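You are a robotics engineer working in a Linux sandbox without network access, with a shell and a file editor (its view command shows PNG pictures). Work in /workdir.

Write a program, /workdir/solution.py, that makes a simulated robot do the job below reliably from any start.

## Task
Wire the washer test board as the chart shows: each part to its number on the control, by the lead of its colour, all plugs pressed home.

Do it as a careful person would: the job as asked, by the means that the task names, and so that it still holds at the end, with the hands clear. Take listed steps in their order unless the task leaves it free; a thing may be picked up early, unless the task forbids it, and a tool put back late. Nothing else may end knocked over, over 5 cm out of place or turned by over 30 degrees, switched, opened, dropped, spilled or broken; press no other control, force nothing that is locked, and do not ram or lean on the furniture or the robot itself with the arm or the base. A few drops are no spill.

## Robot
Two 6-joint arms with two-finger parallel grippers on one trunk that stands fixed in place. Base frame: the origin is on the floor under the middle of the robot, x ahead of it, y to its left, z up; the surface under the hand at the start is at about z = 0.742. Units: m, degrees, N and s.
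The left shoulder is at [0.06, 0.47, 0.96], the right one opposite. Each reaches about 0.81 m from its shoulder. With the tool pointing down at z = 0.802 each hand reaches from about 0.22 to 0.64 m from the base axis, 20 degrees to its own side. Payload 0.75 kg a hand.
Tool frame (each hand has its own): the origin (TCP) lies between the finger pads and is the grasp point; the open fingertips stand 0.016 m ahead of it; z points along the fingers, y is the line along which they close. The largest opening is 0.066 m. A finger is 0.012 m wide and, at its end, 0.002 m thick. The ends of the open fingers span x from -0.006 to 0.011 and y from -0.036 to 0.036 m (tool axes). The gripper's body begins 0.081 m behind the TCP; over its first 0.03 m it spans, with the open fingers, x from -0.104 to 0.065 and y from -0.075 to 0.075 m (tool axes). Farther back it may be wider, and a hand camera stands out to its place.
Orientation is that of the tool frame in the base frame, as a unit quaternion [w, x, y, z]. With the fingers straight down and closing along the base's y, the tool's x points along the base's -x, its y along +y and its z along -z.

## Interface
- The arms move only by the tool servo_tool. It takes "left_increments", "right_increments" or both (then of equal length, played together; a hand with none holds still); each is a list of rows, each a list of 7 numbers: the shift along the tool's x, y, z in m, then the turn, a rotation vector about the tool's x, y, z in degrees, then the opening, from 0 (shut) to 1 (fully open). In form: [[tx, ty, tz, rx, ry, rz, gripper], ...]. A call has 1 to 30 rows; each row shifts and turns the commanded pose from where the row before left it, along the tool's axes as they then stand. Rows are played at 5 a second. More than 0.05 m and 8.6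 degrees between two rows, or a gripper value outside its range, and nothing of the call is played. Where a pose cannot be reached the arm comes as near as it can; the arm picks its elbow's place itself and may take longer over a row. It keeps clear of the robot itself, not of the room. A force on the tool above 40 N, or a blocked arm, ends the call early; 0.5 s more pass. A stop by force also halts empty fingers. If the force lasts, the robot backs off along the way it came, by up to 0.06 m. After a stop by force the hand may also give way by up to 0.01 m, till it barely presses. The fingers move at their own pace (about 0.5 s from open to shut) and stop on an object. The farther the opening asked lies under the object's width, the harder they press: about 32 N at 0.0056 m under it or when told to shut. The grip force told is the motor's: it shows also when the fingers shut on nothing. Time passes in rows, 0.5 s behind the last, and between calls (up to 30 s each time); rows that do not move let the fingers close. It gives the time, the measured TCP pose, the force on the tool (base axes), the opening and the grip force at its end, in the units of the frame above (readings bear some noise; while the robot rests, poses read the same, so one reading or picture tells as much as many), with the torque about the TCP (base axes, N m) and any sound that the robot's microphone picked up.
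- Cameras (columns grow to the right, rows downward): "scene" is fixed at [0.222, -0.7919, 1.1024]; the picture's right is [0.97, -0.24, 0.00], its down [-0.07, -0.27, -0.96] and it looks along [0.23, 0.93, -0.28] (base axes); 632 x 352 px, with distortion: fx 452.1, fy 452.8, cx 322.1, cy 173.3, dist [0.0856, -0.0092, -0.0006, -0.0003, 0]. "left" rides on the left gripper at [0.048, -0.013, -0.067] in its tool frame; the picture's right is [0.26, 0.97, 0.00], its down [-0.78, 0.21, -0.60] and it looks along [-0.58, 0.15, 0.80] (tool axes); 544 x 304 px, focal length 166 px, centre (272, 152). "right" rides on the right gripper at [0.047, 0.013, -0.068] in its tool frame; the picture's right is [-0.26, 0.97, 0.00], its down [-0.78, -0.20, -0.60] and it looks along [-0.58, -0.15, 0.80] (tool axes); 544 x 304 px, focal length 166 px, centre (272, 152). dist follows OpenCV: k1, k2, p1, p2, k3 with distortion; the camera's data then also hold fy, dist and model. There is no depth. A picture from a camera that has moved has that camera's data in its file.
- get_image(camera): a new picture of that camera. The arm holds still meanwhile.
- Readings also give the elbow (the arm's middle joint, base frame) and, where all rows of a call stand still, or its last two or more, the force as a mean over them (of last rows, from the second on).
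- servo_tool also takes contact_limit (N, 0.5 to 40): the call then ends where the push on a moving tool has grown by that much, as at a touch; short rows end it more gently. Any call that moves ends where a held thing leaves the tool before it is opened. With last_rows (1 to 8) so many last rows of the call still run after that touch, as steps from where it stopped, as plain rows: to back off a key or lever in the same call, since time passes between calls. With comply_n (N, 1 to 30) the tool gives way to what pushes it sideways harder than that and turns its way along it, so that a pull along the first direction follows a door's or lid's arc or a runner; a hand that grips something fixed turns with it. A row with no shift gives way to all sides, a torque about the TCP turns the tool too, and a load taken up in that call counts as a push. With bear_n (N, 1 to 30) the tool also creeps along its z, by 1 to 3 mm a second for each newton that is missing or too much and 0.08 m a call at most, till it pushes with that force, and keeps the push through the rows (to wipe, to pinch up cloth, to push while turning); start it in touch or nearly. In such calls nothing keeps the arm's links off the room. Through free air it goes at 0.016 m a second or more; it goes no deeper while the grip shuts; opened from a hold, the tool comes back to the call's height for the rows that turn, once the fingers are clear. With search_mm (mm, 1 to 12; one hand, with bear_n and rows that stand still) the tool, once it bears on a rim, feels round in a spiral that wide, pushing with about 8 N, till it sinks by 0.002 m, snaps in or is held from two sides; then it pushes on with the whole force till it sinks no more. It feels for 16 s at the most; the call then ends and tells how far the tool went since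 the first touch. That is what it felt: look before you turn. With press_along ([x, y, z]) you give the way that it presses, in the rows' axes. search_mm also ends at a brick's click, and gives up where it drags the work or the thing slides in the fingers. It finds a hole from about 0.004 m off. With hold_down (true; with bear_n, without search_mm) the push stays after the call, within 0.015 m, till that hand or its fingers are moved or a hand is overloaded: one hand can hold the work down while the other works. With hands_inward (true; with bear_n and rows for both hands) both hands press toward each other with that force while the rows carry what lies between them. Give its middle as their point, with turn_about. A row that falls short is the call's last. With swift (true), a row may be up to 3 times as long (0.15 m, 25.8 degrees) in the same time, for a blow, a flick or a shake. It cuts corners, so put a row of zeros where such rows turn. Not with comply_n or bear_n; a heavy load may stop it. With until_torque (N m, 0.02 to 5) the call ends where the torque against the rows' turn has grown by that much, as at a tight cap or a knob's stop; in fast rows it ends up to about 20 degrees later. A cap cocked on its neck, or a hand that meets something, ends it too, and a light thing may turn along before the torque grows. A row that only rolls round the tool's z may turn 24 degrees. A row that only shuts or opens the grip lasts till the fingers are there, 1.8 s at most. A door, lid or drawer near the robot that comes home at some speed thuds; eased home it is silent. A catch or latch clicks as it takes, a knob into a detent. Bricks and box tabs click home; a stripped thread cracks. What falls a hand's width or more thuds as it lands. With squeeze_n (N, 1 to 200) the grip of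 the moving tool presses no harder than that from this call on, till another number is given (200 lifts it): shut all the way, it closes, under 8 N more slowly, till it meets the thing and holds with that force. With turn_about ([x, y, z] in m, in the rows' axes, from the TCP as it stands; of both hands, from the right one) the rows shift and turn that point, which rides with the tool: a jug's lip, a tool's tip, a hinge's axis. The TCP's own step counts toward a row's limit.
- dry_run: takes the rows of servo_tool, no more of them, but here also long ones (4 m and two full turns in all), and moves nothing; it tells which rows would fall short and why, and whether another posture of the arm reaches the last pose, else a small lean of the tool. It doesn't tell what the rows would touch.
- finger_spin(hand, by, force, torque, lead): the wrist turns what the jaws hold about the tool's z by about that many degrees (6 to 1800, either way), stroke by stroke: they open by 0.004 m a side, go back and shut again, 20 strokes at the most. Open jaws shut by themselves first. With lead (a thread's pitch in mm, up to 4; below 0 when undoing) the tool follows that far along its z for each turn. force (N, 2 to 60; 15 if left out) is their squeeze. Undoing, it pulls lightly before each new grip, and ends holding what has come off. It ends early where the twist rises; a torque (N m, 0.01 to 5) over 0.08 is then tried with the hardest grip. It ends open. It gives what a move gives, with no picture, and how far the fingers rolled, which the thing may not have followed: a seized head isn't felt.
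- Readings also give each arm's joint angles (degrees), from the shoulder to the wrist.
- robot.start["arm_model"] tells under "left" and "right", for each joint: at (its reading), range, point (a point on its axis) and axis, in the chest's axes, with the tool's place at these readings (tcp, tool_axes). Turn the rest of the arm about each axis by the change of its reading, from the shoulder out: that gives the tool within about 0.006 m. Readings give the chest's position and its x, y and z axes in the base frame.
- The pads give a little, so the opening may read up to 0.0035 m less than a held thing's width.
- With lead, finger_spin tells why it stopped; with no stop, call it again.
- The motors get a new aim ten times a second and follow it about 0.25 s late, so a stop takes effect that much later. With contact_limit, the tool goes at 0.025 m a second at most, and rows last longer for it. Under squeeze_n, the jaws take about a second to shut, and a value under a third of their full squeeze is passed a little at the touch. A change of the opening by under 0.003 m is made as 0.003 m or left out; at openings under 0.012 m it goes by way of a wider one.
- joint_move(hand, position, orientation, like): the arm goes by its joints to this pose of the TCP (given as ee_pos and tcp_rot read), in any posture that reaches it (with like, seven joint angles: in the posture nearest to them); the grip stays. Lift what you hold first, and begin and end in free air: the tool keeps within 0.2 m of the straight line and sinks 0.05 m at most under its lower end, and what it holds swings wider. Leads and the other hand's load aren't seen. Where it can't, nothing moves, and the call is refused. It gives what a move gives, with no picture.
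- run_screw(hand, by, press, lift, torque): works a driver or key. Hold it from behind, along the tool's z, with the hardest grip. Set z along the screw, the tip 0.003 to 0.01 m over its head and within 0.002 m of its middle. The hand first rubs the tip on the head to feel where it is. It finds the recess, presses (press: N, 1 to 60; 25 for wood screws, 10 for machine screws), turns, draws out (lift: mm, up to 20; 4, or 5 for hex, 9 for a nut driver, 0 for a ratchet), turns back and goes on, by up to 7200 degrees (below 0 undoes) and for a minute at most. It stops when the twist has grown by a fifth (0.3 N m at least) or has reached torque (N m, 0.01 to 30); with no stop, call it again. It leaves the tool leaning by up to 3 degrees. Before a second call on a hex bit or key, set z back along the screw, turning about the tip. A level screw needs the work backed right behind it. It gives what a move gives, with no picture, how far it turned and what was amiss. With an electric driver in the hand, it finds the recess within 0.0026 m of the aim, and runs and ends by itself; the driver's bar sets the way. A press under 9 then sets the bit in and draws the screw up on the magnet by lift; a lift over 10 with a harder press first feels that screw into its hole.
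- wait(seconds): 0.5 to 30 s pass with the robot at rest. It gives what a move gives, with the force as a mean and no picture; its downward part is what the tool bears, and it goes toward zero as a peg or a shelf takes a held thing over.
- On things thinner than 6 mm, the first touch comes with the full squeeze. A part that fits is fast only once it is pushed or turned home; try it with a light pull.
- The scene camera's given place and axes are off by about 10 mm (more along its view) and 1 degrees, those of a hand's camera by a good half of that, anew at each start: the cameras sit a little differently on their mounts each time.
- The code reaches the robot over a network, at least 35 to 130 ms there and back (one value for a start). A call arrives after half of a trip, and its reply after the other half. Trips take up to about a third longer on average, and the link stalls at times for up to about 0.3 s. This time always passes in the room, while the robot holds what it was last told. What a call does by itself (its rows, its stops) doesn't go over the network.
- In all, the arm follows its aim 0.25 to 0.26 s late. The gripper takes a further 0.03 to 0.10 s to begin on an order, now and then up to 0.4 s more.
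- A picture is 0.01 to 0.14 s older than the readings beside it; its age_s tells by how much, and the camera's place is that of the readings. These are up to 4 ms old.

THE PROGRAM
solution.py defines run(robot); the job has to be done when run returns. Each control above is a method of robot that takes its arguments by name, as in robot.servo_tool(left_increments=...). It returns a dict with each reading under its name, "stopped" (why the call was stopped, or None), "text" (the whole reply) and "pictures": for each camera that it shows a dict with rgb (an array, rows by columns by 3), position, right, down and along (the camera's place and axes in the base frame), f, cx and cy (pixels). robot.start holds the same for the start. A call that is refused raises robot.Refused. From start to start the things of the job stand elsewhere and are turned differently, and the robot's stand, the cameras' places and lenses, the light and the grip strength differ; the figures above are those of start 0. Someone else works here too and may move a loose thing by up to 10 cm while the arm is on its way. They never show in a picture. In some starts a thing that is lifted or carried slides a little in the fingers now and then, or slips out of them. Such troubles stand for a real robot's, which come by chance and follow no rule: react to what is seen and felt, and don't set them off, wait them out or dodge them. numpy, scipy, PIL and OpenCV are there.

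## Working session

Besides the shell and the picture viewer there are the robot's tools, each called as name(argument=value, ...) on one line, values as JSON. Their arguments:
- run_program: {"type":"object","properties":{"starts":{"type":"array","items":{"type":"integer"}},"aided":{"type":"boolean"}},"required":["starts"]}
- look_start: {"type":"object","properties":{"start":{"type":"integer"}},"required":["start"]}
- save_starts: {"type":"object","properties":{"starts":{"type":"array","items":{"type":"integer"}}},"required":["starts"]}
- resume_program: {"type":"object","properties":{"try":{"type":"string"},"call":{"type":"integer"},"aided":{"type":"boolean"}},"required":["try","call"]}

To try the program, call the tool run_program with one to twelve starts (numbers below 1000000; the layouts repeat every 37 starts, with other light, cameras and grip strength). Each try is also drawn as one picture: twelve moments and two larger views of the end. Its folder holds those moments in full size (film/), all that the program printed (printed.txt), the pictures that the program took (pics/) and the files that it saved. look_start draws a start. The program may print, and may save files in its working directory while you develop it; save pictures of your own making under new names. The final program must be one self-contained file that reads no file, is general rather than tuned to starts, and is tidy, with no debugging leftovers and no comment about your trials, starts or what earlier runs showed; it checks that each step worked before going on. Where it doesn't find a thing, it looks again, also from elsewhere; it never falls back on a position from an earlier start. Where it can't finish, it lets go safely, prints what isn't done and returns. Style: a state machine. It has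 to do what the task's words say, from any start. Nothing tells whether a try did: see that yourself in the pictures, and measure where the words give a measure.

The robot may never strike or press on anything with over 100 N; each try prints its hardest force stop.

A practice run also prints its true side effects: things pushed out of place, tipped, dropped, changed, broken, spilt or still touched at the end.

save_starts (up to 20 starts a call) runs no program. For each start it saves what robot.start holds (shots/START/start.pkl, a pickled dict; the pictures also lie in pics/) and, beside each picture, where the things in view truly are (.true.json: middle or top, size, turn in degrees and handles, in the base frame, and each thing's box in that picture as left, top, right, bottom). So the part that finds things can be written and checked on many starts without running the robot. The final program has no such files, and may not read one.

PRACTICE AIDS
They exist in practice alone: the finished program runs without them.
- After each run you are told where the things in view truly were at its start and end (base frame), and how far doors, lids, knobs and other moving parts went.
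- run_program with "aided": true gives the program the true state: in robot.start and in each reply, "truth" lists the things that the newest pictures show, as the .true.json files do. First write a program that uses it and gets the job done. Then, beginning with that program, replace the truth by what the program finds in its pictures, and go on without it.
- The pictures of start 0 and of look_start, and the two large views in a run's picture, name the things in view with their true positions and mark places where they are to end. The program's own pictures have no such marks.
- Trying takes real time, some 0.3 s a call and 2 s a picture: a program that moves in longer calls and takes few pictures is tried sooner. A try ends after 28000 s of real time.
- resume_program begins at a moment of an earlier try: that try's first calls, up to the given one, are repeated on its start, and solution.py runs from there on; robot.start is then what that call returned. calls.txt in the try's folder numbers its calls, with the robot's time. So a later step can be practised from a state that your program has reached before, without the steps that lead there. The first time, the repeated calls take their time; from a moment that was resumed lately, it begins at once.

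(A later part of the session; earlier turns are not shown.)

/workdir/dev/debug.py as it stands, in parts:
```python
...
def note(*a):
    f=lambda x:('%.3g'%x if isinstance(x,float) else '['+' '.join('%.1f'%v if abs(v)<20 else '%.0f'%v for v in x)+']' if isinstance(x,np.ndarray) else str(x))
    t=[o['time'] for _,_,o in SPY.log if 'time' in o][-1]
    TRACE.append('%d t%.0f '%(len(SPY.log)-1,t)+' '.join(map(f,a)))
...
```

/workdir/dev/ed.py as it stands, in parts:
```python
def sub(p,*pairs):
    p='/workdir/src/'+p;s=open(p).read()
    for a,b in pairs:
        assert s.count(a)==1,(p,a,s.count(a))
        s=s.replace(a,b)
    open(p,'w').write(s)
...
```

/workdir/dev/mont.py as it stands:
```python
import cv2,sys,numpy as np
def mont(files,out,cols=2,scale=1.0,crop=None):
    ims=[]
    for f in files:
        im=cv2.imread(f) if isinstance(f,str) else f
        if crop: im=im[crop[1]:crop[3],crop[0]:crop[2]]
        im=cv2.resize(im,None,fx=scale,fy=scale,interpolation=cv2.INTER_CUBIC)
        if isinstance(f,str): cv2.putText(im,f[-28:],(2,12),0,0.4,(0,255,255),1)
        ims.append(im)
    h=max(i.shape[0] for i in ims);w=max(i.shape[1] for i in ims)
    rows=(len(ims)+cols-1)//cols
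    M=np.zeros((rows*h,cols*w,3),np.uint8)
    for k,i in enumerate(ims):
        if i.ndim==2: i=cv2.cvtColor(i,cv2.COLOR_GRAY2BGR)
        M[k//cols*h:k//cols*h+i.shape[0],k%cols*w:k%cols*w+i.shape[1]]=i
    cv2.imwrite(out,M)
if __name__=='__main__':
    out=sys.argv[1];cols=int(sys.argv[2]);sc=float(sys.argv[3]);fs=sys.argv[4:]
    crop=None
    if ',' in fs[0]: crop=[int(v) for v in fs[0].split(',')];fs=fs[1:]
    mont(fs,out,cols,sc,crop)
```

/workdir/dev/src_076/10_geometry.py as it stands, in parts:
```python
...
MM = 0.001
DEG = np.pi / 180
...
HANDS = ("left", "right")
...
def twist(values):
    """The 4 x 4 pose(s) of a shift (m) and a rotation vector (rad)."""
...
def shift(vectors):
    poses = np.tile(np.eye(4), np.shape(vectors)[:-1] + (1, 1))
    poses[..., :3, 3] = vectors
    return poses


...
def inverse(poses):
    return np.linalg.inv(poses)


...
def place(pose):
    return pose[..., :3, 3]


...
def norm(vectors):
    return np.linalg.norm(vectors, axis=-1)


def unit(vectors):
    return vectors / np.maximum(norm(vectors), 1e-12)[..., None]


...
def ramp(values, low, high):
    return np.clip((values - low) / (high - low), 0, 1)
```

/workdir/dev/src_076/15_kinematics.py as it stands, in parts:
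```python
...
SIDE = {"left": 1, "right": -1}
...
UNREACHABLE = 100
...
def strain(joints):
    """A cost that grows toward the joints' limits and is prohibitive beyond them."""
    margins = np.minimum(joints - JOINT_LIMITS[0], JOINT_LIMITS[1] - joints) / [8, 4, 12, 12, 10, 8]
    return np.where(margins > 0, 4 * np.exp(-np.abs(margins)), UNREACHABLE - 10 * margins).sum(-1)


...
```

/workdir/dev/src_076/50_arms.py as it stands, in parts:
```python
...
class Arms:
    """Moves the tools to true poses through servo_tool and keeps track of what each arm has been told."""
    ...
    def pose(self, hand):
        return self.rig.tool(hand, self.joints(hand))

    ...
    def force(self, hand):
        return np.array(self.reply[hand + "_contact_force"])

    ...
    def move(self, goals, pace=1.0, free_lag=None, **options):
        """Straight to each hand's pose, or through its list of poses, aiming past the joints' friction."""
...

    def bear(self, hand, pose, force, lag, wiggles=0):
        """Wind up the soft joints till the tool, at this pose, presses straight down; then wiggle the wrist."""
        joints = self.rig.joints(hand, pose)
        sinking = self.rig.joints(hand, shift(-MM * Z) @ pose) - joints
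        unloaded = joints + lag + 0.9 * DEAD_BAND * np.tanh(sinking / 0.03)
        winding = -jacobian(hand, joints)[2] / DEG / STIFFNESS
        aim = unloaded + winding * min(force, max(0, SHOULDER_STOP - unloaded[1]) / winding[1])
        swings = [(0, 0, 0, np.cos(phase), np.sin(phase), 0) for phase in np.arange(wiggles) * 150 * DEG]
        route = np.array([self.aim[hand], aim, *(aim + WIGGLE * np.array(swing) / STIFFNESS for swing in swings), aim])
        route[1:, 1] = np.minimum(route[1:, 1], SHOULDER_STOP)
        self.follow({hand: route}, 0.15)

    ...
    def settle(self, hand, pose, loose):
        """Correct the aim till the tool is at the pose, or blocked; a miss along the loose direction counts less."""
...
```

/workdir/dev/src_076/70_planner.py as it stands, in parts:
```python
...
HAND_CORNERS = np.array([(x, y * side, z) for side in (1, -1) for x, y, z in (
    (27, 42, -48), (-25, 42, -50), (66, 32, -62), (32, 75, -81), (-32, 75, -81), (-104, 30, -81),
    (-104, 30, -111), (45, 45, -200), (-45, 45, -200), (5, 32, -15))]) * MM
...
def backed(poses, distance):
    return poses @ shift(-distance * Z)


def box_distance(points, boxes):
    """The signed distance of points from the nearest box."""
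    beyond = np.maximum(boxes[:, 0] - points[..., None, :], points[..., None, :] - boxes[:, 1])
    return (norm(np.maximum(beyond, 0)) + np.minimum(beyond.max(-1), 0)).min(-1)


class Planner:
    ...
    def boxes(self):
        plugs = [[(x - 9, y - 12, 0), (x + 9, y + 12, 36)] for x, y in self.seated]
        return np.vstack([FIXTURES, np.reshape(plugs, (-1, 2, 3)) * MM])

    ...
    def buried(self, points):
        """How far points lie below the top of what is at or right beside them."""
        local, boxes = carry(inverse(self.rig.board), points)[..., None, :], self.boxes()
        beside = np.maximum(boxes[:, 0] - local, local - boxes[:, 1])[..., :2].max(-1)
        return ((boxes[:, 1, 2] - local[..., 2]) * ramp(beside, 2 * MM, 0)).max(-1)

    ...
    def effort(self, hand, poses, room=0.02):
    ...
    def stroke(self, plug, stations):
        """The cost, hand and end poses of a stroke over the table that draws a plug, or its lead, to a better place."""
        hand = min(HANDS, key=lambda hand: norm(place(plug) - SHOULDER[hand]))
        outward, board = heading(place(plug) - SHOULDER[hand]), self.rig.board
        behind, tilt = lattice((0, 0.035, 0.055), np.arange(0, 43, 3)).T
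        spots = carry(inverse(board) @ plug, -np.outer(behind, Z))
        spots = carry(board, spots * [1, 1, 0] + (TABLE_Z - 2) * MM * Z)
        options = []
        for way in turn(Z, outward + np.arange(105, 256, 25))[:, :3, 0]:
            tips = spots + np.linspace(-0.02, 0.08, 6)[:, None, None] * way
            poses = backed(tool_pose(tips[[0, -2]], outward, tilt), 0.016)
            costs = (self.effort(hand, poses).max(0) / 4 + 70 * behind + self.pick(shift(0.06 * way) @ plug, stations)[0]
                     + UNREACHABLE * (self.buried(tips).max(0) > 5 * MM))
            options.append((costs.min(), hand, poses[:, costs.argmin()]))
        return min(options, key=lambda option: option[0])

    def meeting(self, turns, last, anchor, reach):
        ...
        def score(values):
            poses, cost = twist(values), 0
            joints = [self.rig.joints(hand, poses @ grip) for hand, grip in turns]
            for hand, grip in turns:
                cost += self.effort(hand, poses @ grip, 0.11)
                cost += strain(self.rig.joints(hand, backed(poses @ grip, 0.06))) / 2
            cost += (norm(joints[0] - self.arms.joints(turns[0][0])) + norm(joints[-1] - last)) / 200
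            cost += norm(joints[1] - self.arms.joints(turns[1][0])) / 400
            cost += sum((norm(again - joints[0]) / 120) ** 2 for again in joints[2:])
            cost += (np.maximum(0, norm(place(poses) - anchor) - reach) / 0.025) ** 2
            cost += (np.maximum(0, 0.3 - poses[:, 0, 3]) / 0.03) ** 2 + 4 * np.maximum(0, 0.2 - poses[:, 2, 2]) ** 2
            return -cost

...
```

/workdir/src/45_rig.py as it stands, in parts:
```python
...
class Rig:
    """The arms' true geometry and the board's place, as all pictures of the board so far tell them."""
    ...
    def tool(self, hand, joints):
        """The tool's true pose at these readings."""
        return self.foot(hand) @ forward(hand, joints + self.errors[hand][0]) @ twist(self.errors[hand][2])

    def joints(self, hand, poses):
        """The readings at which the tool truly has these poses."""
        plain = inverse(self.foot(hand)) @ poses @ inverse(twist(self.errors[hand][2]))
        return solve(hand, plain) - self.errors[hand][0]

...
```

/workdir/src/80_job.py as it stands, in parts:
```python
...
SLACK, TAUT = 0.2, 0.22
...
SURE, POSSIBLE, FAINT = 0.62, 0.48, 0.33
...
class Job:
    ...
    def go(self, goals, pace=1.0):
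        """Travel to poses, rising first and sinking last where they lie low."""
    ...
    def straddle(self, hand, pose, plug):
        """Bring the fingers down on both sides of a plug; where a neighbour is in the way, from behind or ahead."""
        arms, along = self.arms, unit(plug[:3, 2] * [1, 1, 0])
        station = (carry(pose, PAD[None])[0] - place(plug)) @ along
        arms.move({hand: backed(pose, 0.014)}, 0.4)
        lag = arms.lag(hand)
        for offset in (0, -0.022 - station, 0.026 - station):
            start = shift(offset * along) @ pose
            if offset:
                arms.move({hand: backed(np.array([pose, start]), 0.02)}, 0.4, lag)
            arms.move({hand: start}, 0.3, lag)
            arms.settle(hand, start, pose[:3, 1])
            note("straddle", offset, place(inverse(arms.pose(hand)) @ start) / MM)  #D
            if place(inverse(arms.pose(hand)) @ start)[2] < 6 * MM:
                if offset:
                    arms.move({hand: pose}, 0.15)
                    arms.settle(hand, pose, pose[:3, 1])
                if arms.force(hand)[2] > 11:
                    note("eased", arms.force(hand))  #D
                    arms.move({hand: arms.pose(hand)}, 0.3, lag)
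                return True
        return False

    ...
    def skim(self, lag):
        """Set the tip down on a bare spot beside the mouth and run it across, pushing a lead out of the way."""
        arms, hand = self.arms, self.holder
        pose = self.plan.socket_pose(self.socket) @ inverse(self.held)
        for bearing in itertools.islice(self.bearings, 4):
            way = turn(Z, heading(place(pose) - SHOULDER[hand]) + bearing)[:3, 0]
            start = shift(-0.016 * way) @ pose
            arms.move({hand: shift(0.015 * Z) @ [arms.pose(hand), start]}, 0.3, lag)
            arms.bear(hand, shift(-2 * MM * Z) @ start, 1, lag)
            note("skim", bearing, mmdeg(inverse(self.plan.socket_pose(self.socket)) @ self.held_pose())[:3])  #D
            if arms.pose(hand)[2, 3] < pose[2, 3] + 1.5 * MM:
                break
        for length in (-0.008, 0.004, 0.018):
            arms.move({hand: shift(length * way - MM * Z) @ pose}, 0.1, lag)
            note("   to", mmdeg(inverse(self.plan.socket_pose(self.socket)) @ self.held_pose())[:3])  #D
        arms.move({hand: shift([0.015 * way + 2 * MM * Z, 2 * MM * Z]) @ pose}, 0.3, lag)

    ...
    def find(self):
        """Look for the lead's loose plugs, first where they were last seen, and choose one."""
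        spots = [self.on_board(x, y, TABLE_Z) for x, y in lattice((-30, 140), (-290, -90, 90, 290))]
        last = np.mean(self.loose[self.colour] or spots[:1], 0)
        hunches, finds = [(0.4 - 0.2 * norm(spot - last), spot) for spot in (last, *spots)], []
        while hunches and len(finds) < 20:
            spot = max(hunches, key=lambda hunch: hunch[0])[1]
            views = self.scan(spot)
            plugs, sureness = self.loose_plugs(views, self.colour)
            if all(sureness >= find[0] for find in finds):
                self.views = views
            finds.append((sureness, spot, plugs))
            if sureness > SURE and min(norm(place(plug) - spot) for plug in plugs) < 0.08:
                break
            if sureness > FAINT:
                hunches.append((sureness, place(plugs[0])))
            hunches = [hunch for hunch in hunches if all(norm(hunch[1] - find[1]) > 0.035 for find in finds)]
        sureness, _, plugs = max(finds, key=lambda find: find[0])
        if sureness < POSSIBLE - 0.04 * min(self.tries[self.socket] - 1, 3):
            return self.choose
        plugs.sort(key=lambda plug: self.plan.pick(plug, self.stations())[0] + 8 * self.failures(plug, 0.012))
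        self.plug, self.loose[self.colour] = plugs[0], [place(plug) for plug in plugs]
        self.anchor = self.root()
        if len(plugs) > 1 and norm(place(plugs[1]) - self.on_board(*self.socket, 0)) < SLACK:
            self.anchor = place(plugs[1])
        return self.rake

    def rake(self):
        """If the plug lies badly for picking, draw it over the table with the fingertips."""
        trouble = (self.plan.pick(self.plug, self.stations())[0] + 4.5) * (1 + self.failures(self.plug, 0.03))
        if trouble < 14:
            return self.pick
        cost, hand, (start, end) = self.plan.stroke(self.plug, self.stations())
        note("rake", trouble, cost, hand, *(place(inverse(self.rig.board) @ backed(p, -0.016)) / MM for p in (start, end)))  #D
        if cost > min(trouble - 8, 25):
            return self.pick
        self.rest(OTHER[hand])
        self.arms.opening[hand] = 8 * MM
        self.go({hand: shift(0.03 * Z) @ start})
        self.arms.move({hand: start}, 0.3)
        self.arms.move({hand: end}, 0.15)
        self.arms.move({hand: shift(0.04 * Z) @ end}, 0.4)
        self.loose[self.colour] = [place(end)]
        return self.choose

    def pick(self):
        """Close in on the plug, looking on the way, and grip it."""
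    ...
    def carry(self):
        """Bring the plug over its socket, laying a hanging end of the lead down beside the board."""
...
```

resume_program(try="076_start350", call=521, aided=true)

```text
start 350: the program ran to its end; ended at 1684 s after 466 calls; force stops 7, the hardest at 60 N; side effects: none; picture: runs/077_start350/film.png
truly, at the start (base frame, m): yellow lead middle [0.609, 0.254, 0.737]; yellow plug middle [0.604, 0.148, 0.74], turned -169.0 degrees; yellow plug middle [0.651, 0.157, 0.74], turned -169.0 degrees; red lead middle [0.4, -0.405, 0.738]; red plug middle [0.341, -0.315, 0.74], turned 19.0 degrees; red plug middle [0.388, -0.302, 0.74], turned 22.0 degrees; blue lead middle [0.386, 0.299, 0.737]; blue plug middle [0.347, 0.2, 0.74], turned 172.0 degrees; blue plug middle [0.395, 0.194, 0.74], turned 172.0 degrees; green lead middle [0.443, -0.446, 0.738]; green plug middle [0.471, -0.344, 0.741], turned -27.0 degrees; green plug middle [0.509, -0.365, 0.74], turned -26.0 degrees; black lead middle [0.524, 0.252, 0.737]; black plug middle [0.49, 0.152, 0.74], turned 174.0 degrees; black plug middle [0.537, 0.147, 0.74], turned 174.0 degrees
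truly, at the end (base frame, m): yellow lead middle [0.609, 0.254, 0.737]; yellow plug middle [0.604, 0.148, 0.74], turned -169.0 degrees; yellow plug middle [0.651, 0.157, 0.74], turned -169.0 degrees; red lead middle [0.415, -0.272, 0.753]; red plug middle [0.319, -0.307, 0.744], turned 18.0 degrees; red plug middle [0.313, -0.243, 0.743], turned 110.0 degrees; blue lead middle [0.528, -0.067, 0.82]; blue plug middle [0.553, -0.135, 0.792], turned -97.0 degrees; blue plug middle [0.425, -0.068, 0.792], turned -97.0 degrees; green lead middle [0.526, -0.15, 0.812]; green plug middle [0.547, -0.187, 0.792], turned 84.0 degrees; green plug middle [0.418, -0.14, 0.792], turned 84.0 degrees; black lead middle [0.49, -0.148, 0.813]; black plug middle [0.409, -0.211, 0.792], turned -98.0 degrees; black plug middle [0.558, -0.084, 0.792], turned -97.0 degrees
In pick: stopped in row 2 (right hand): the force on the tool passed its limit at 52 N (the readings are from after the stop); the commanded pose is now the measured one
In rake: stopped in row 2 (right hand): the force on the tool passed its limit at 52 N (the readings are from after the stop); the commanded pose is now the measured one
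In rake: stopped in row 2 (right hand): the force on the tool passed its limit at 60 N (the readings are from after the stop); the commanded pose is now the measured one
In rake: stopped in row 2 (right hand): the force on the tool passed its limit at 49 N (the readings are from after the stop); the commanded pose is now the measured one
In pick: stopped in row 2 (right hand): the force on the tool passed its limit at 57 N (the readings are from after the stop); the commanded pose is now the measured one
In rake: stopped in row 2 (right hand): the force on the tool passed its limit at 49 N (the readings are from after the stop); the commanded pose is now the measured one
In rake: stopped in row 10 (right hand): the force on the tool passed its limit at 40 N (the readings are from after the stop); the commanded pose is now the measured one
real 640 s, cpu 104 s, pics 205, rss 265 MB
```

```bash
cd /workdir; r=$(ls -d runs/*_start350 | tail -1); echo $r; grep -v seen $r/trace.txt | cut -c1-140; grep -c seen $r/trace.txt
```

```text
runs/077_start350
78 t1062 pick right 0.558 2.36 [-79 -210 -36] [3.4 -57 -1.8] [-81 -97 -47]
80 t1064 pick right 0.488 2.29 [-79 -210 -36] [2.5 -57 -1.1] [-81 -97 -47]
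82 t1067 STOP stopped in row 2 (right hand): the force on the tool passed its limit at 52 N (the readings are from after the stop); the comm
82 t1067 MISHAP pick stopped in row 2 (right hand): the force on the tool passed its limit at 52 N (the readings are from after the stop); t
85 t1079 ===== red (0, 72) left
146 t1164 rake 14.3 3.8 right [-88 -191 -47] [-50 -262 -47]
149 t1173 STOP stopped in row 2 (right hand): the force on the tool passed its limit at 52 N (the readings are from after the stop); the com
149 t1173 MISHAP rake stopped in row 2 (right hand): the force on the tool passed its limit at 52 N (the readings are from after the stop); 
152 t1184 ===== red (0, 72) left
213 t1269 rake 14.4 3.82 right [-87 -192 -47] [-49 -262 -47]
216 t1278 STOP stopped in row 2 (right hand): the force on the tool passed its limit at 60 N (the readings are from after the stop); the com
216 t1278 MISHAP rake stopped in row 2 (right hand): the force on the tool passed its limit at 60 N (the readings are from after the stop); 
219 t1290 ===== red (134.7, 104) left
286 t1382 rake 14.1 3.65 right [-88 -191 -47] [-50 -261 -47]
289 t1390 STOP stopped in row 2 (right hand): the force on the tool passed its limit at 49 N (the readings are from after the stop); the com
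289 t1390 MISHAP rake stopped in row 2 (right hand): the force on the tool passed its limit at 49 N (the readings are from after the stop); 
292 t1402 ===== red (134.7, 104) left
364 t1509 pick right 0.615 2.38 [-78 -210 -36] [3.0 -57 -0.0] [-81 -97 -47]
366 t1511 pick right 0.509 2.24 [-78 -210 -36] [2.4 -57 -0.4] [-81 -97 -47]
368 t1513 blocked [-1.9 5.7 5.8]
368 t1513 straddle 0 [1.8 -5.0 6.5]
370 t1516 STOP stopped in row 2 (right hand): the force on the tool passed its limit at 57 N (the readings are from after the stop); the com
370 t1516 MISHAP pick stopped in row 2 (right hand): the force on the tool passed its limit at 57 N (the readings are from after the stop); 
373 t1527 ===== red (134.7, 104) left
448 t1636 rake 20.8 3.41 right [-80 -190 -47] [-43 -261 -47]
451 t1646 STOP stopped in row 2 (right hand): the force on the tool passed its limit at 49 N (the readings are from after the stop); the com
451 t1646 MISHAP rake stopped in row 2 (right hand): the force on the tool passed its limit at 49 N (the readings are from after the stop); 
454 t1657 ===== red (0, 72) left
460 t1664 rake 20.4 1.64 right [-39 -211 -47] [-107 -167 -47]
463 t1673 STOP stopped in row 10 (right hand): the force on the tool passed its limit at 40 N (the readings are from after the stop); the co
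463 t1673 MISHAP rake stopped in row 10 (right hand): the force on the tool passed its limit at 40 N (the readings are from after the stop);
61
```

```bash
cd /workdir; cat > /tmp/e.py <<'EOF'
exec(open('/workdir/dev/ed.py').read())
sub('50_arms.py',('''    def bear(self,''','''    def sink(self, hand, pose, lag):
        """Approach a pose in short steps, stopping where the fingers land on something; gives the way left."""
        way = place(self.pose(hand) - pose)
        for planned in np.linspace(norm(way), 0, int(norm(way) / (6 * MM)) + 2)[1:]:
            self.move({hand: shift(planned * unit(way)) @ pose}, 0.3, lag)
            left = place(self.pose(hand) - pose) @ unit(way)
            if left > planned + 3.5 * MM:
                break
        return left

    def bear(self,'''))
sub('70_planner.py',('''            costs = (self.effort(hand, poses).max(0) / 4 + 70 * behind + self.pick(shift(0.06 * way) @ plug, stations)[0]
                     + UNREACHABLE * (self.buried(tips).max(0) > 5 * MM))
''','''            room = box_distance(carry(inverse(board), tips[2:]), self.boxes()[1:]).min(0)
            costs = self.effort(hand, poses).max(0) / 4 + 70 * behind + 30 * ramp(room, 0.024, 0.01)
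            costs += self.pick(shift(0.06 * way) @ plug, stations)[0] + (self.buried(tips[0]) / (7 * MM)) ** 2
'''))
sub('80_job.py',('''            arms.move({hand: start}, 0.3, lag)
            arms.settle(hand, start, pose[:3, 1])
''','''            if arms.sink(hand, start, lag) < 7 * MM:
                arms.settle(hand, start, pose[:3, 1])
'''),
('''        self.go({hand: shift(0.03 * Z) @ start})
        self.arms.move({hand: start}, 0.3)
        self.arms.move({hand: end}, 0.15)
        self.arms.move({hand: shift(0.04 * Z) @ end}, 0.4)
''','''        self.go({hand: shift(0.028 * Z) @ start}, 0.6)
        lag = self.arms.lag(hand)
        height = max(0, self.arms.sink(hand, start, lag) - 3 * MM)
        note("stroke", height / MM)  #D
        self.arms.move({hand: shift(height * Z) @ [start, end]}, 0.15, lag)
        self.arms.move({hand: shift(0.05 * Z) @ end}, 0.4, lag)
'''))
EOF
python3 /tmp/e.py; python3 dev/build.py --debug --set "$(cat /tmp/set2.txt)" --resume runs/076_start350 521 runs/077_start350 147
cat > /tmp/z4.py <<'EOF'
import pickle,numpy as np,glob
C=pickle.load(open('/tmp/C.pkl','rb'));S=np.array([[.06,.47],[.06,-.47]])
y=lambda s:np.array(sorted(p for n,p in C[s] if n=='green plug')[0]);B={}
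for run in sorted(glob.glob('/workdir/runs/06[0456]_*/log.pkl')+glob.glob('/workdir/runs/051_*/log.pkl')):
    s=int(run.split('start')[1].split('/')[0])
    if s%37 not in B:
        L,N=pickle.load(open(run,'rb'));b=pickle.loads([n for n in N if n[0]=='state'][-1][3])['rig']['board'];B[s%37]=(b@[.1347,0,0,1])[:2]-y(s)
far=lambda s:np.linalg.norm(B[s%37]+y(s)-S,axis=1).min()
print(len(B),' '.join('%d(%d):%.3f'%(s,s%37,far(s)) for s in sorted((s for s in C if s%37 in B),key=far)[::-1][:24]))
EOF
python3 /tmp/z4.py
```

```text
resume state runs/076_start350 find log index 521
resume state runs/077_start350 rake log index 146
1803 lines
37 363(30):0.759 324(28):0.712 274(15):0.703 314(18):0.701 351(18):0.701 166(18):0.701 18(18):0.701 55(18):0.701 368(35):0.699 331(35):0.699 220(35):0.699 146(35):0.699 109(35):0.699 35(35):0.699 12(12):0.693 312(16):0.693 339(6):0.686 376(6):0.686 302(6):0.686 265(6):0.686 191(6):0.686 154(6):0.686 117(6):0.686 80(6):0.686
```

resume_program(try="076_start350", call=521, aided=true)

```text
start 350: the program ran to its end; ended at 1210 s after 180 calls; force stops 0; side effects: red lead b is still touched; picture: runs/078_start350/film.png
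truly, at the start (base frame, m): yellow lead middle [0.609, 0.254, 0.737]; yellow plug middle [0.604, 0.148, 0.74], turned -169.0 degrees; yellow plug middle [0.651, 0.157, 0.74], turned -169.0 degrees; red lead middle [0.4, -0.405, 0.738]; red plug middle [0.341, -0.315, 0.74], turned 19.0 degrees; red plug middle [0.388, -0.302, 0.74], turned 22.0 degrees; blue lead middle [0.386, 0.299, 0.737]; blue plug middle [0.347, 0.2, 0.74], turned 172.0 degrees; blue plug middle [0.395, 0.194, 0.74], turned 172.0 degrees; green lead middle [0.443, -0.446, 0.738]; green plug middle [0.471, -0.344, 0.741], turned -27.0 degrees; green plug middle [0.509, -0.365, 0.74], turned -26.0 degrees; black lead middle [0.524, 0.252, 0.737]; black plug middle [0.49, 0.152, 0.74], turned 174.0 degrees; black plug middle [0.537, 0.147, 0.74], turned 174.0 degrees
truly, at the end (base frame, m): yellow lead middle [0.609, 0.254, 0.737]; yellow plug middle [0.604, 0.148, 0.74], turned -169.0 degrees; yellow plug middle [0.651, 0.157, 0.74], turned -169.0 degrees; red lead middle [0.32, -0.076, 1.059]; red plug middle [0.297, -0.078, 0.877], turned -178.0 degrees; red plug middle [0.369, -0.083, 1.219], turned 31.0 degrees; blue lead middle [0.528, -0.067, 0.82]; blue plug middle [0.553, -0.135, 0.792], turned -97.0 degrees; blue plug middle [0.425, -0.068, 0.792], turned -97.0 degrees; green lead middle [0.526, -0.15, 0.812]; green plug middle [0.547, -0.187, 0.792], turned 84.0 degrees; green plug middle [0.418, -0.14, 0.792], turned 84.0 degrees; black lead middle [0.49, -0.147, 0.815]; black plug middle [0.409, -0.211, 0.792], turned -98.0 degrees; black plug middle [0.558, -0.084, 0.792], turned -97.0 degrees
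real 251 s, cpu 35 s, pics 78, rss 225 MB
```

```bash
cd /workdir; r=$(ls -d runs/*_start350 | tail -1); echo $r; grep -v seen $r/trace.txt | cut -c1-140; grep -c seen $r/trace.txt
```

```text
runs/078_start350
70 t1043 pick right 0.556 2.4 [-78 -209 -36] [3.8 -57 -1.0] [-81 -97 -47]
72 t1044 pick right 0.476 2.33 [-78 -210 -36] [2.7 -57 -0.8] [-81 -97 -47]
72 t1044 ===== red (0, 72) left
141 t1145 rake 14.1 3.75 right [-88 -193 -47] [-50 -263 -47]
145 t1155 stroke 17.5
147 t1160 ===== red (0, 72) left
155 t1172 pick right 0.727 2.02 [-71 -216 -40] [57 2.5 -2.6] [3.9 -90 3.9]
157 t1173 pick right 0.746 1.87 [-70 -217 -40] [57 0.9 -2.1] [3.9 -90 3.9]
163 t1179 straddle 0 [-1.1 -0.7 0.3]
164 t1181 shut right 16.9 [-8.5 -0.6 13.7] 89.9 -4.86
166 t1182 held right 0.624 74.1 [-9.6 13.4] 89.4 moved -0.112 [-1.2 -0.3] -0.505
166 t1182 meet 2.3 [-59 -17.6 443] [-0.2 -0.9 0.4] 0.0623 [27 7.2 96 111 75 136] [76 24 74 -117 52 -4.2]
171 t1197 held left right 0.66 140 [-9.7 13.2] 92.1 moved -0.0677 [-0.1 -0.2] 2.73
175 t1202 shut left 16.8 [5.7 0.8 14.1] 30.2 -0.0574
179 t1204 held left right 0.678 136 [4.2 15.9] 29.3 moved 0.012 [-1.5 1.9] -0.875
20
```

```bash
cd /workdir; cat > /tmp/f.py <<'EOF'
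exec(open('/workdir/dev/load.py').read())
L,N=pickle.load(open('runs/076_start312/log.pkl','rb'));rig=Rig();vars(rig).update(pickle.loads([n for n in N if n[0]=='state'][-1][3])['rig'])
a=Arms.__new__(Arms)
for i in (486,487):
    a.reply=L[i][2]
    for h in HANDS:
        T=inverse(rig.board)@rig.tool(h,a.joints(h));c=carry(T,HAND_CORNERS)/MM;print(i,h,(place(T)/MM).round(),T[:3,2].round(2),a.joints(h).round(),c[c[:,2].argmin()].round(),a.force(h))
a.reply=L[486][2];T=rig.tool('right',a.joints('right'))
for k,r in enumerate(L[487][1]['right_increments']):
    T=T@twist(np.array(r[:6])*[1,1,1,DEG,DEG,DEG]);B=inverse(rig.board)@T;c=carry(B,HAND_CORNERS)/MM
    if k>12: print(k,(place(B)/MM).round(),c[c[:,2].argmin()].round())
print(L[487][2]['text'][:500])
EOF
python3 /tmp/f.py; grep -h " meet " runs/0{51,60,64,65,66,76}_*/trace.txt | awk '$4>5.5' | cut -c1-70; grep -h " meet " runs/0{51,60,64,65,66,76}_*/trace.txt | wc -l
```

```text
486 left [ 34. 140. 117.] [-0.1  -0.49 -0.87] [24. 31. 79. 29. 66. 89.] [  3. 152. 130.] [ 5.6 -1.7 -2.3]
486 right [-207. -397.  225.] [ 0.    0.02 -1.  ] [ 18. -19. 117.   6.  80.  22.] [-215. -429.  240.] [3.7 1.  1.1]
487 left [ 33. 139. 117.] [-0.1  -0.49 -0.86] [24. 31. 79. 29. 66. 89.] [  2. 151. 131.] [-2.3  0.6 -0.9]
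487 right [ 10.  28. 109.] [ 0.29  0.95 -0.13] [ 41.  50.  77. 129.  44.  42.] [-41. -54.  15.] [-2.2 -1.3  0.6]
13 [-41. -61. 116.] [ -63. -164.   32.]
14 [-26. -31. 107.] [ -64. -124.   17.]
15 [-11.  -1.  97.] [-64. -83.   4.]
16 [-2. 33. 90.] [ -2. -63.  -5.]
17 [ 3. 55. 86.] [  3. -41.  -9.]
18 [ 5. 66. 85.] [  5. -31. -10.]
time: 899.4
left_ee_pos: [0.489, 0.1816, 0.9046]
left_tcp_rot: [-0.175, -0.599, 0.765, -0.158]
left_contact_force: [-2.3, 0.6, -0.9]
left_ft_torque: [-0.04, -0.07, 0.07]
left_finger_gap: 0.0168
left_gripper_force: 32.8
left_joint angles: [24.0, 31.1, 0.0, 79.3, 29.3, 65.6, 88.7]
left_elbow: [0.248, 0.3859, 1.1859]
right_ee_pos: [0.4984, 0.053, 0.911]
right_tcp_rot: [-0.421, 0.597, 0.43, 0.53]
right_contact_force: [-2.2, -1.3, 0.6]
right_ft_torque: [0.0, -0.04, -0.06]
right_finger_gap: 0.0438
rig
697 t1140 MISHAP meet stopped in row 4 (left hand): the held thing lef
349 t607 meet 6.26 [48 -72 221] [0.4 -0.9 0.3] 0.21 [53 4.2 99 -10.0 4
551 t984 meet 6.49 [48 62 234] [-0.2 -0.9 0.4] 0.209 [53 14.2 78 -6.9 
121 t192 meet 5.91 [-40 -44 232] [0.3 -0.9 0.4] 0.208 [53 23 67 -12.0 
241 t396 meet 7.61 [59 -59 230] [0.4 -0.8 0.4] 0.214 [37 32 57 15.0 65
504 t929 meet 5.75 [40 51 235] [-0.2 -0.9 0.4] 0.21 [54 17.1 79 3.6 58
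568 t1013 meet 8.24 [65 131 130] [0.8 -0.5 0.4] 0.226 [23 23 98 54 37 
513 t935 meet 11.3 [-16.8 124 120] [0.8 0.4 0.4] 0.248 [16.6 27 92 40 
309 t585 meet 7.03 [22 -51 217] [0.0 -0.9 0.4] 0.219 [38 31 60 21 71 1
566 t1016 meet 7.18 [-30 3.0 214] [-1.0 0.1 0.2] 0.199 [78 19.5 119 -1
427 t738 meet 5.63 [34 42 232] [-0.4 -0.8 0.4] 0.207 [51 13.7 83 -3.5 
508 t881 meet 6.14 [53 192 146] [0.8 0.2 0.5] 0.226 [16.3 20 99 54 70 
588 t1045 meet 10.2 [0.9 135 102] [1.0 0.0 0.2] 0.243 [21 15.4 106 29 
407 t676 meet 5.65 [-33 -127 225] [0.2 -1.0 0.1] 0.198 [35 20 71 15.9 
502 t898 meet 7.64 [64 146 144] [0.8 -0.5 0.4] 0.231 [23 19.8 97 49 41
234 t418 meet 5.54 [3.0 8.9 193] [0.4 -0.9 0.1] 0.218 [47 29 67 -11.0 
244 t426 MISHAP meet stopped in row 14 (right hand): the arm was block
245 t428 MISHAP meet stopped in row 4 (right hand): the arm was blocke
298 t533 MISHAP meet stopped in row 7 (right hand): the held thing lef
844 t1502 MISHAP meet stopped in row 25 (right hand): the held thing l
870 t1542 MISHAP meet stopped in row 10 (right hand): the arm was bloc
900 t1599 MISHAP meet stopped in row 6 (right hand): the held thing le
1032 t1830 MISHAP meet stopped in row 8 (right hand): the arm was bloc
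1033 t1834 MISHAP meet stopped in row 8 (right hand): the arm was bloc
1255 t2193 meet 6.76 [74 23 236] [0.2 -0.9 0.5] 0.216 [50 22 67 2.8 71
485 t891 meet 9.25 [29 126 113] [0.9 -0.1 0.4] 0.23 [24 31 80 30 66 89
490 t906 meet 9.22 [57 110 127] [0.8 -0.6 0.3] 0.234 [26 22 96 43 33 5
656 t1129 meet 5.53 [-63 115 224] [-0.1 -0.9 0.3] 0.206 [44 7.6 97 16.
434 t651 meet 7 [4.8 -209 141] [0.7 -0.5 0.6] 0.213 [33 18.4 114 129 2
640 t916 meet 6.64 [80 -157 152] [0.7 0.3 0.7] 0.232 [28 46 50 46 67 8
677 t964 meet 6.52 [78 -152 146] [0.7 0.3 0.6] 0.229 [30 47 48 39 67 8
711 t1002 meet 6.38 [75 -145 142] [0.7 0.3 0.6] 0.228 [30 44 56 47 61 
539 t945 meet 5.58 [-66 107 222] [-0.0 -0.9 0.4] 0.206 [49 14.4 89 18.
603 t1030 meet 9.87 [61 146 141] [0.5 -0.8 0.4] 0.229 [26 17.4 116 115
773
```

```bash
cd /workdir; cat > /tmp/e.py <<'EOF'
exec(open('/workdir/dev/ed.py').read())
sub('70_planner.py',("cost += strain(self.rig.joints(hand, backed(poses @ grip, 0.06))) / 2","cost += self.effort(hand, backed(poses @ grip, 0.06), 0.05) / 2"))
sub('80_job.py',('''        arms, hand = self.arms, self.holder
        lifted = np.array([0.4, 0.12 * SIDE[hand], self.rig.board[2, 3] + 0.48])
        anchor, reach = (lifted, 0.06) if self.anchor is None else (self.anchor, SLACK)
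''','''        arms, hand, level = self.arms, self.holder, self.rig.board[2, 3]
        if self.anchor is None:
            anchor, reach = np.array([0.4, 0.12 * SIDE[hand], level + 0.48]), 0.06
        else:
            anchor, reach = np.array([*self.anchor[:2], level + 0.03]), SLACK
'''))
EOF
python3 /tmp/e.py; cat > /tmp/b.py <<'EOF'
import sys,pickle,numpy as np,re,glob
for run in sorted(glob.glob('/workdir/runs/'+sys.argv[1])):
    L,N=pickle.load(open(run+'/log.pkl','rb'));B=np.linalg.inv(pickle.loads([n for n in N if n[0]=='state'][-1][3])['rig']['board']);out=[]
    def flush():
        if len(out)>=6: print(run[-3:],head,' '.join(out))
        out.clear()
    for l in open(run+'/trace.txt'):
        w=l.split();i=int(w[0])
        if w[2]=='=====': flush();head=w[0]+w[3]
        if w[2]=='seen' and i>48:
            P=[(B@np.r_[t['centre'],1]*1000)[:3] for j in (i,i-2,i-4) for t in L[j][2].get('truth') or [] if t['name']==w[3]+' plug']
            F=[np.array(x.split(),float) for x in re.findall(r'\[([^\]]*)\]',l)]
            if not F: out.append('-');continue
            f=max(F,key=lambda f:f[3]);ok=P and min(np.linalg.norm(p-f[:3]) for p in P)<16
            out.append(('T%d(%d,%d,%d)'%(f[3],*f[:3]) if not any(o[0]=='T' for o in out) else 'T%d'%f[3]) if ok else 'f%d'%f[3])
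    flush()
EOF
python3 /tmp/b.py '076_*' | grep -v "^355\|^350 [0-9]*red"; python3 /tmp/b.py '06[456]_*' | grep -v "^27[45]"
```

```text
349 317black f40 f28 T65(-15,-210,-36) T51 T73 f14 f36 f44 f32 f16 f42 f33 f31
350 385black T52(0,-244,-32) T57 f28 f30 f33 f25 T49 f36 f36 f34 f29 f26 f34 f13
354 328black f39 T48(-4,-289,-39) f35 T57 f40 f28 f36 f31 f33 f40 f24 f37 f28 f25
360 314black T48(14,-233,-41) T60 f29 T37 T47 f28 f50 f7 f32 f27 f23
363 379black f26 f26 f26 T66(24,-205,-30) f43 f22 f44 f14 f25 f28 f21
372 105green T58(-2,-242,-36) T45 T59 T37 T60 f31 f28
372 375black T52(4,-213,-36) T59 T62 T57 T47 f27 f26 f54 f32 f22 f24
241 330black T70(129,-196,-38) T62 f35 T69 T46 f45 f41 T66 f23 f33 f20 f28
248 672yellow T52(59,197,-35) f46 T39 T57 T45 f35 T45
252 317black T57(25,-280,-35) T47 T55 T26 f28 f52 f22 f36 f39 f37 f23 f20 f26
266 543red T58(0,194,-28) T62 T65 T54 T55 f34 f43 T60 f41
282 316black T52(26,-357,-34) T65 f32 f34 f39 f23 f33 f18 f49 f24 f20 f32
285 352black f22 T32(-32,-250,-37) T57 f25 f31 f34 T48 f28 f48 f28 f37 f30
285 437black T62(-37,-245,-35) T59 f33 T34 f26 T62
290 339black T49(92,-204,-33) T52 T45 T51 T47 T46 f33 f32 f29 f21
295 106green T62(91,-263,-32) T62 T54 T59 f48 T42 f32
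262 337black T51(14,-293,-41) f33 f28 f33 f42 f39 T55 f43 f26 f33 f33 f28
265 317black T63(1,-215,-30) T61 T66 f51 T53 f40 f36 f43 f21 f35 f30 f27 f19
```

```bash
cd /workdir; cat > /tmp/e.py <<'EOF'
exec(open('/workdir/dev/ed.py').read())
sub('80_job.py',('''            if all(sureness >= find[0] for find in finds):
''','''            again = any(norm(place(plug - other)) < 6 * MM for plug in plugs[:1] for find in finds for other in find[2])
            sureness += 0.06 * again
            if all(sureness >= find[0] for find in finds):
'''),("if sureness > SURE and min(norm(place(plug) - spot) for plug in plugs) < 0.08:","if sureness > SURE and (again or min(norm(place(plug) - spot) for plug in plugs) < 0.08):"))
EOF
python3 /tmp/e.py; rm -rf dev/src_079; cp -r src dev/src_079; python3 dev/build.py --debug
```

```text
1797 lines
```

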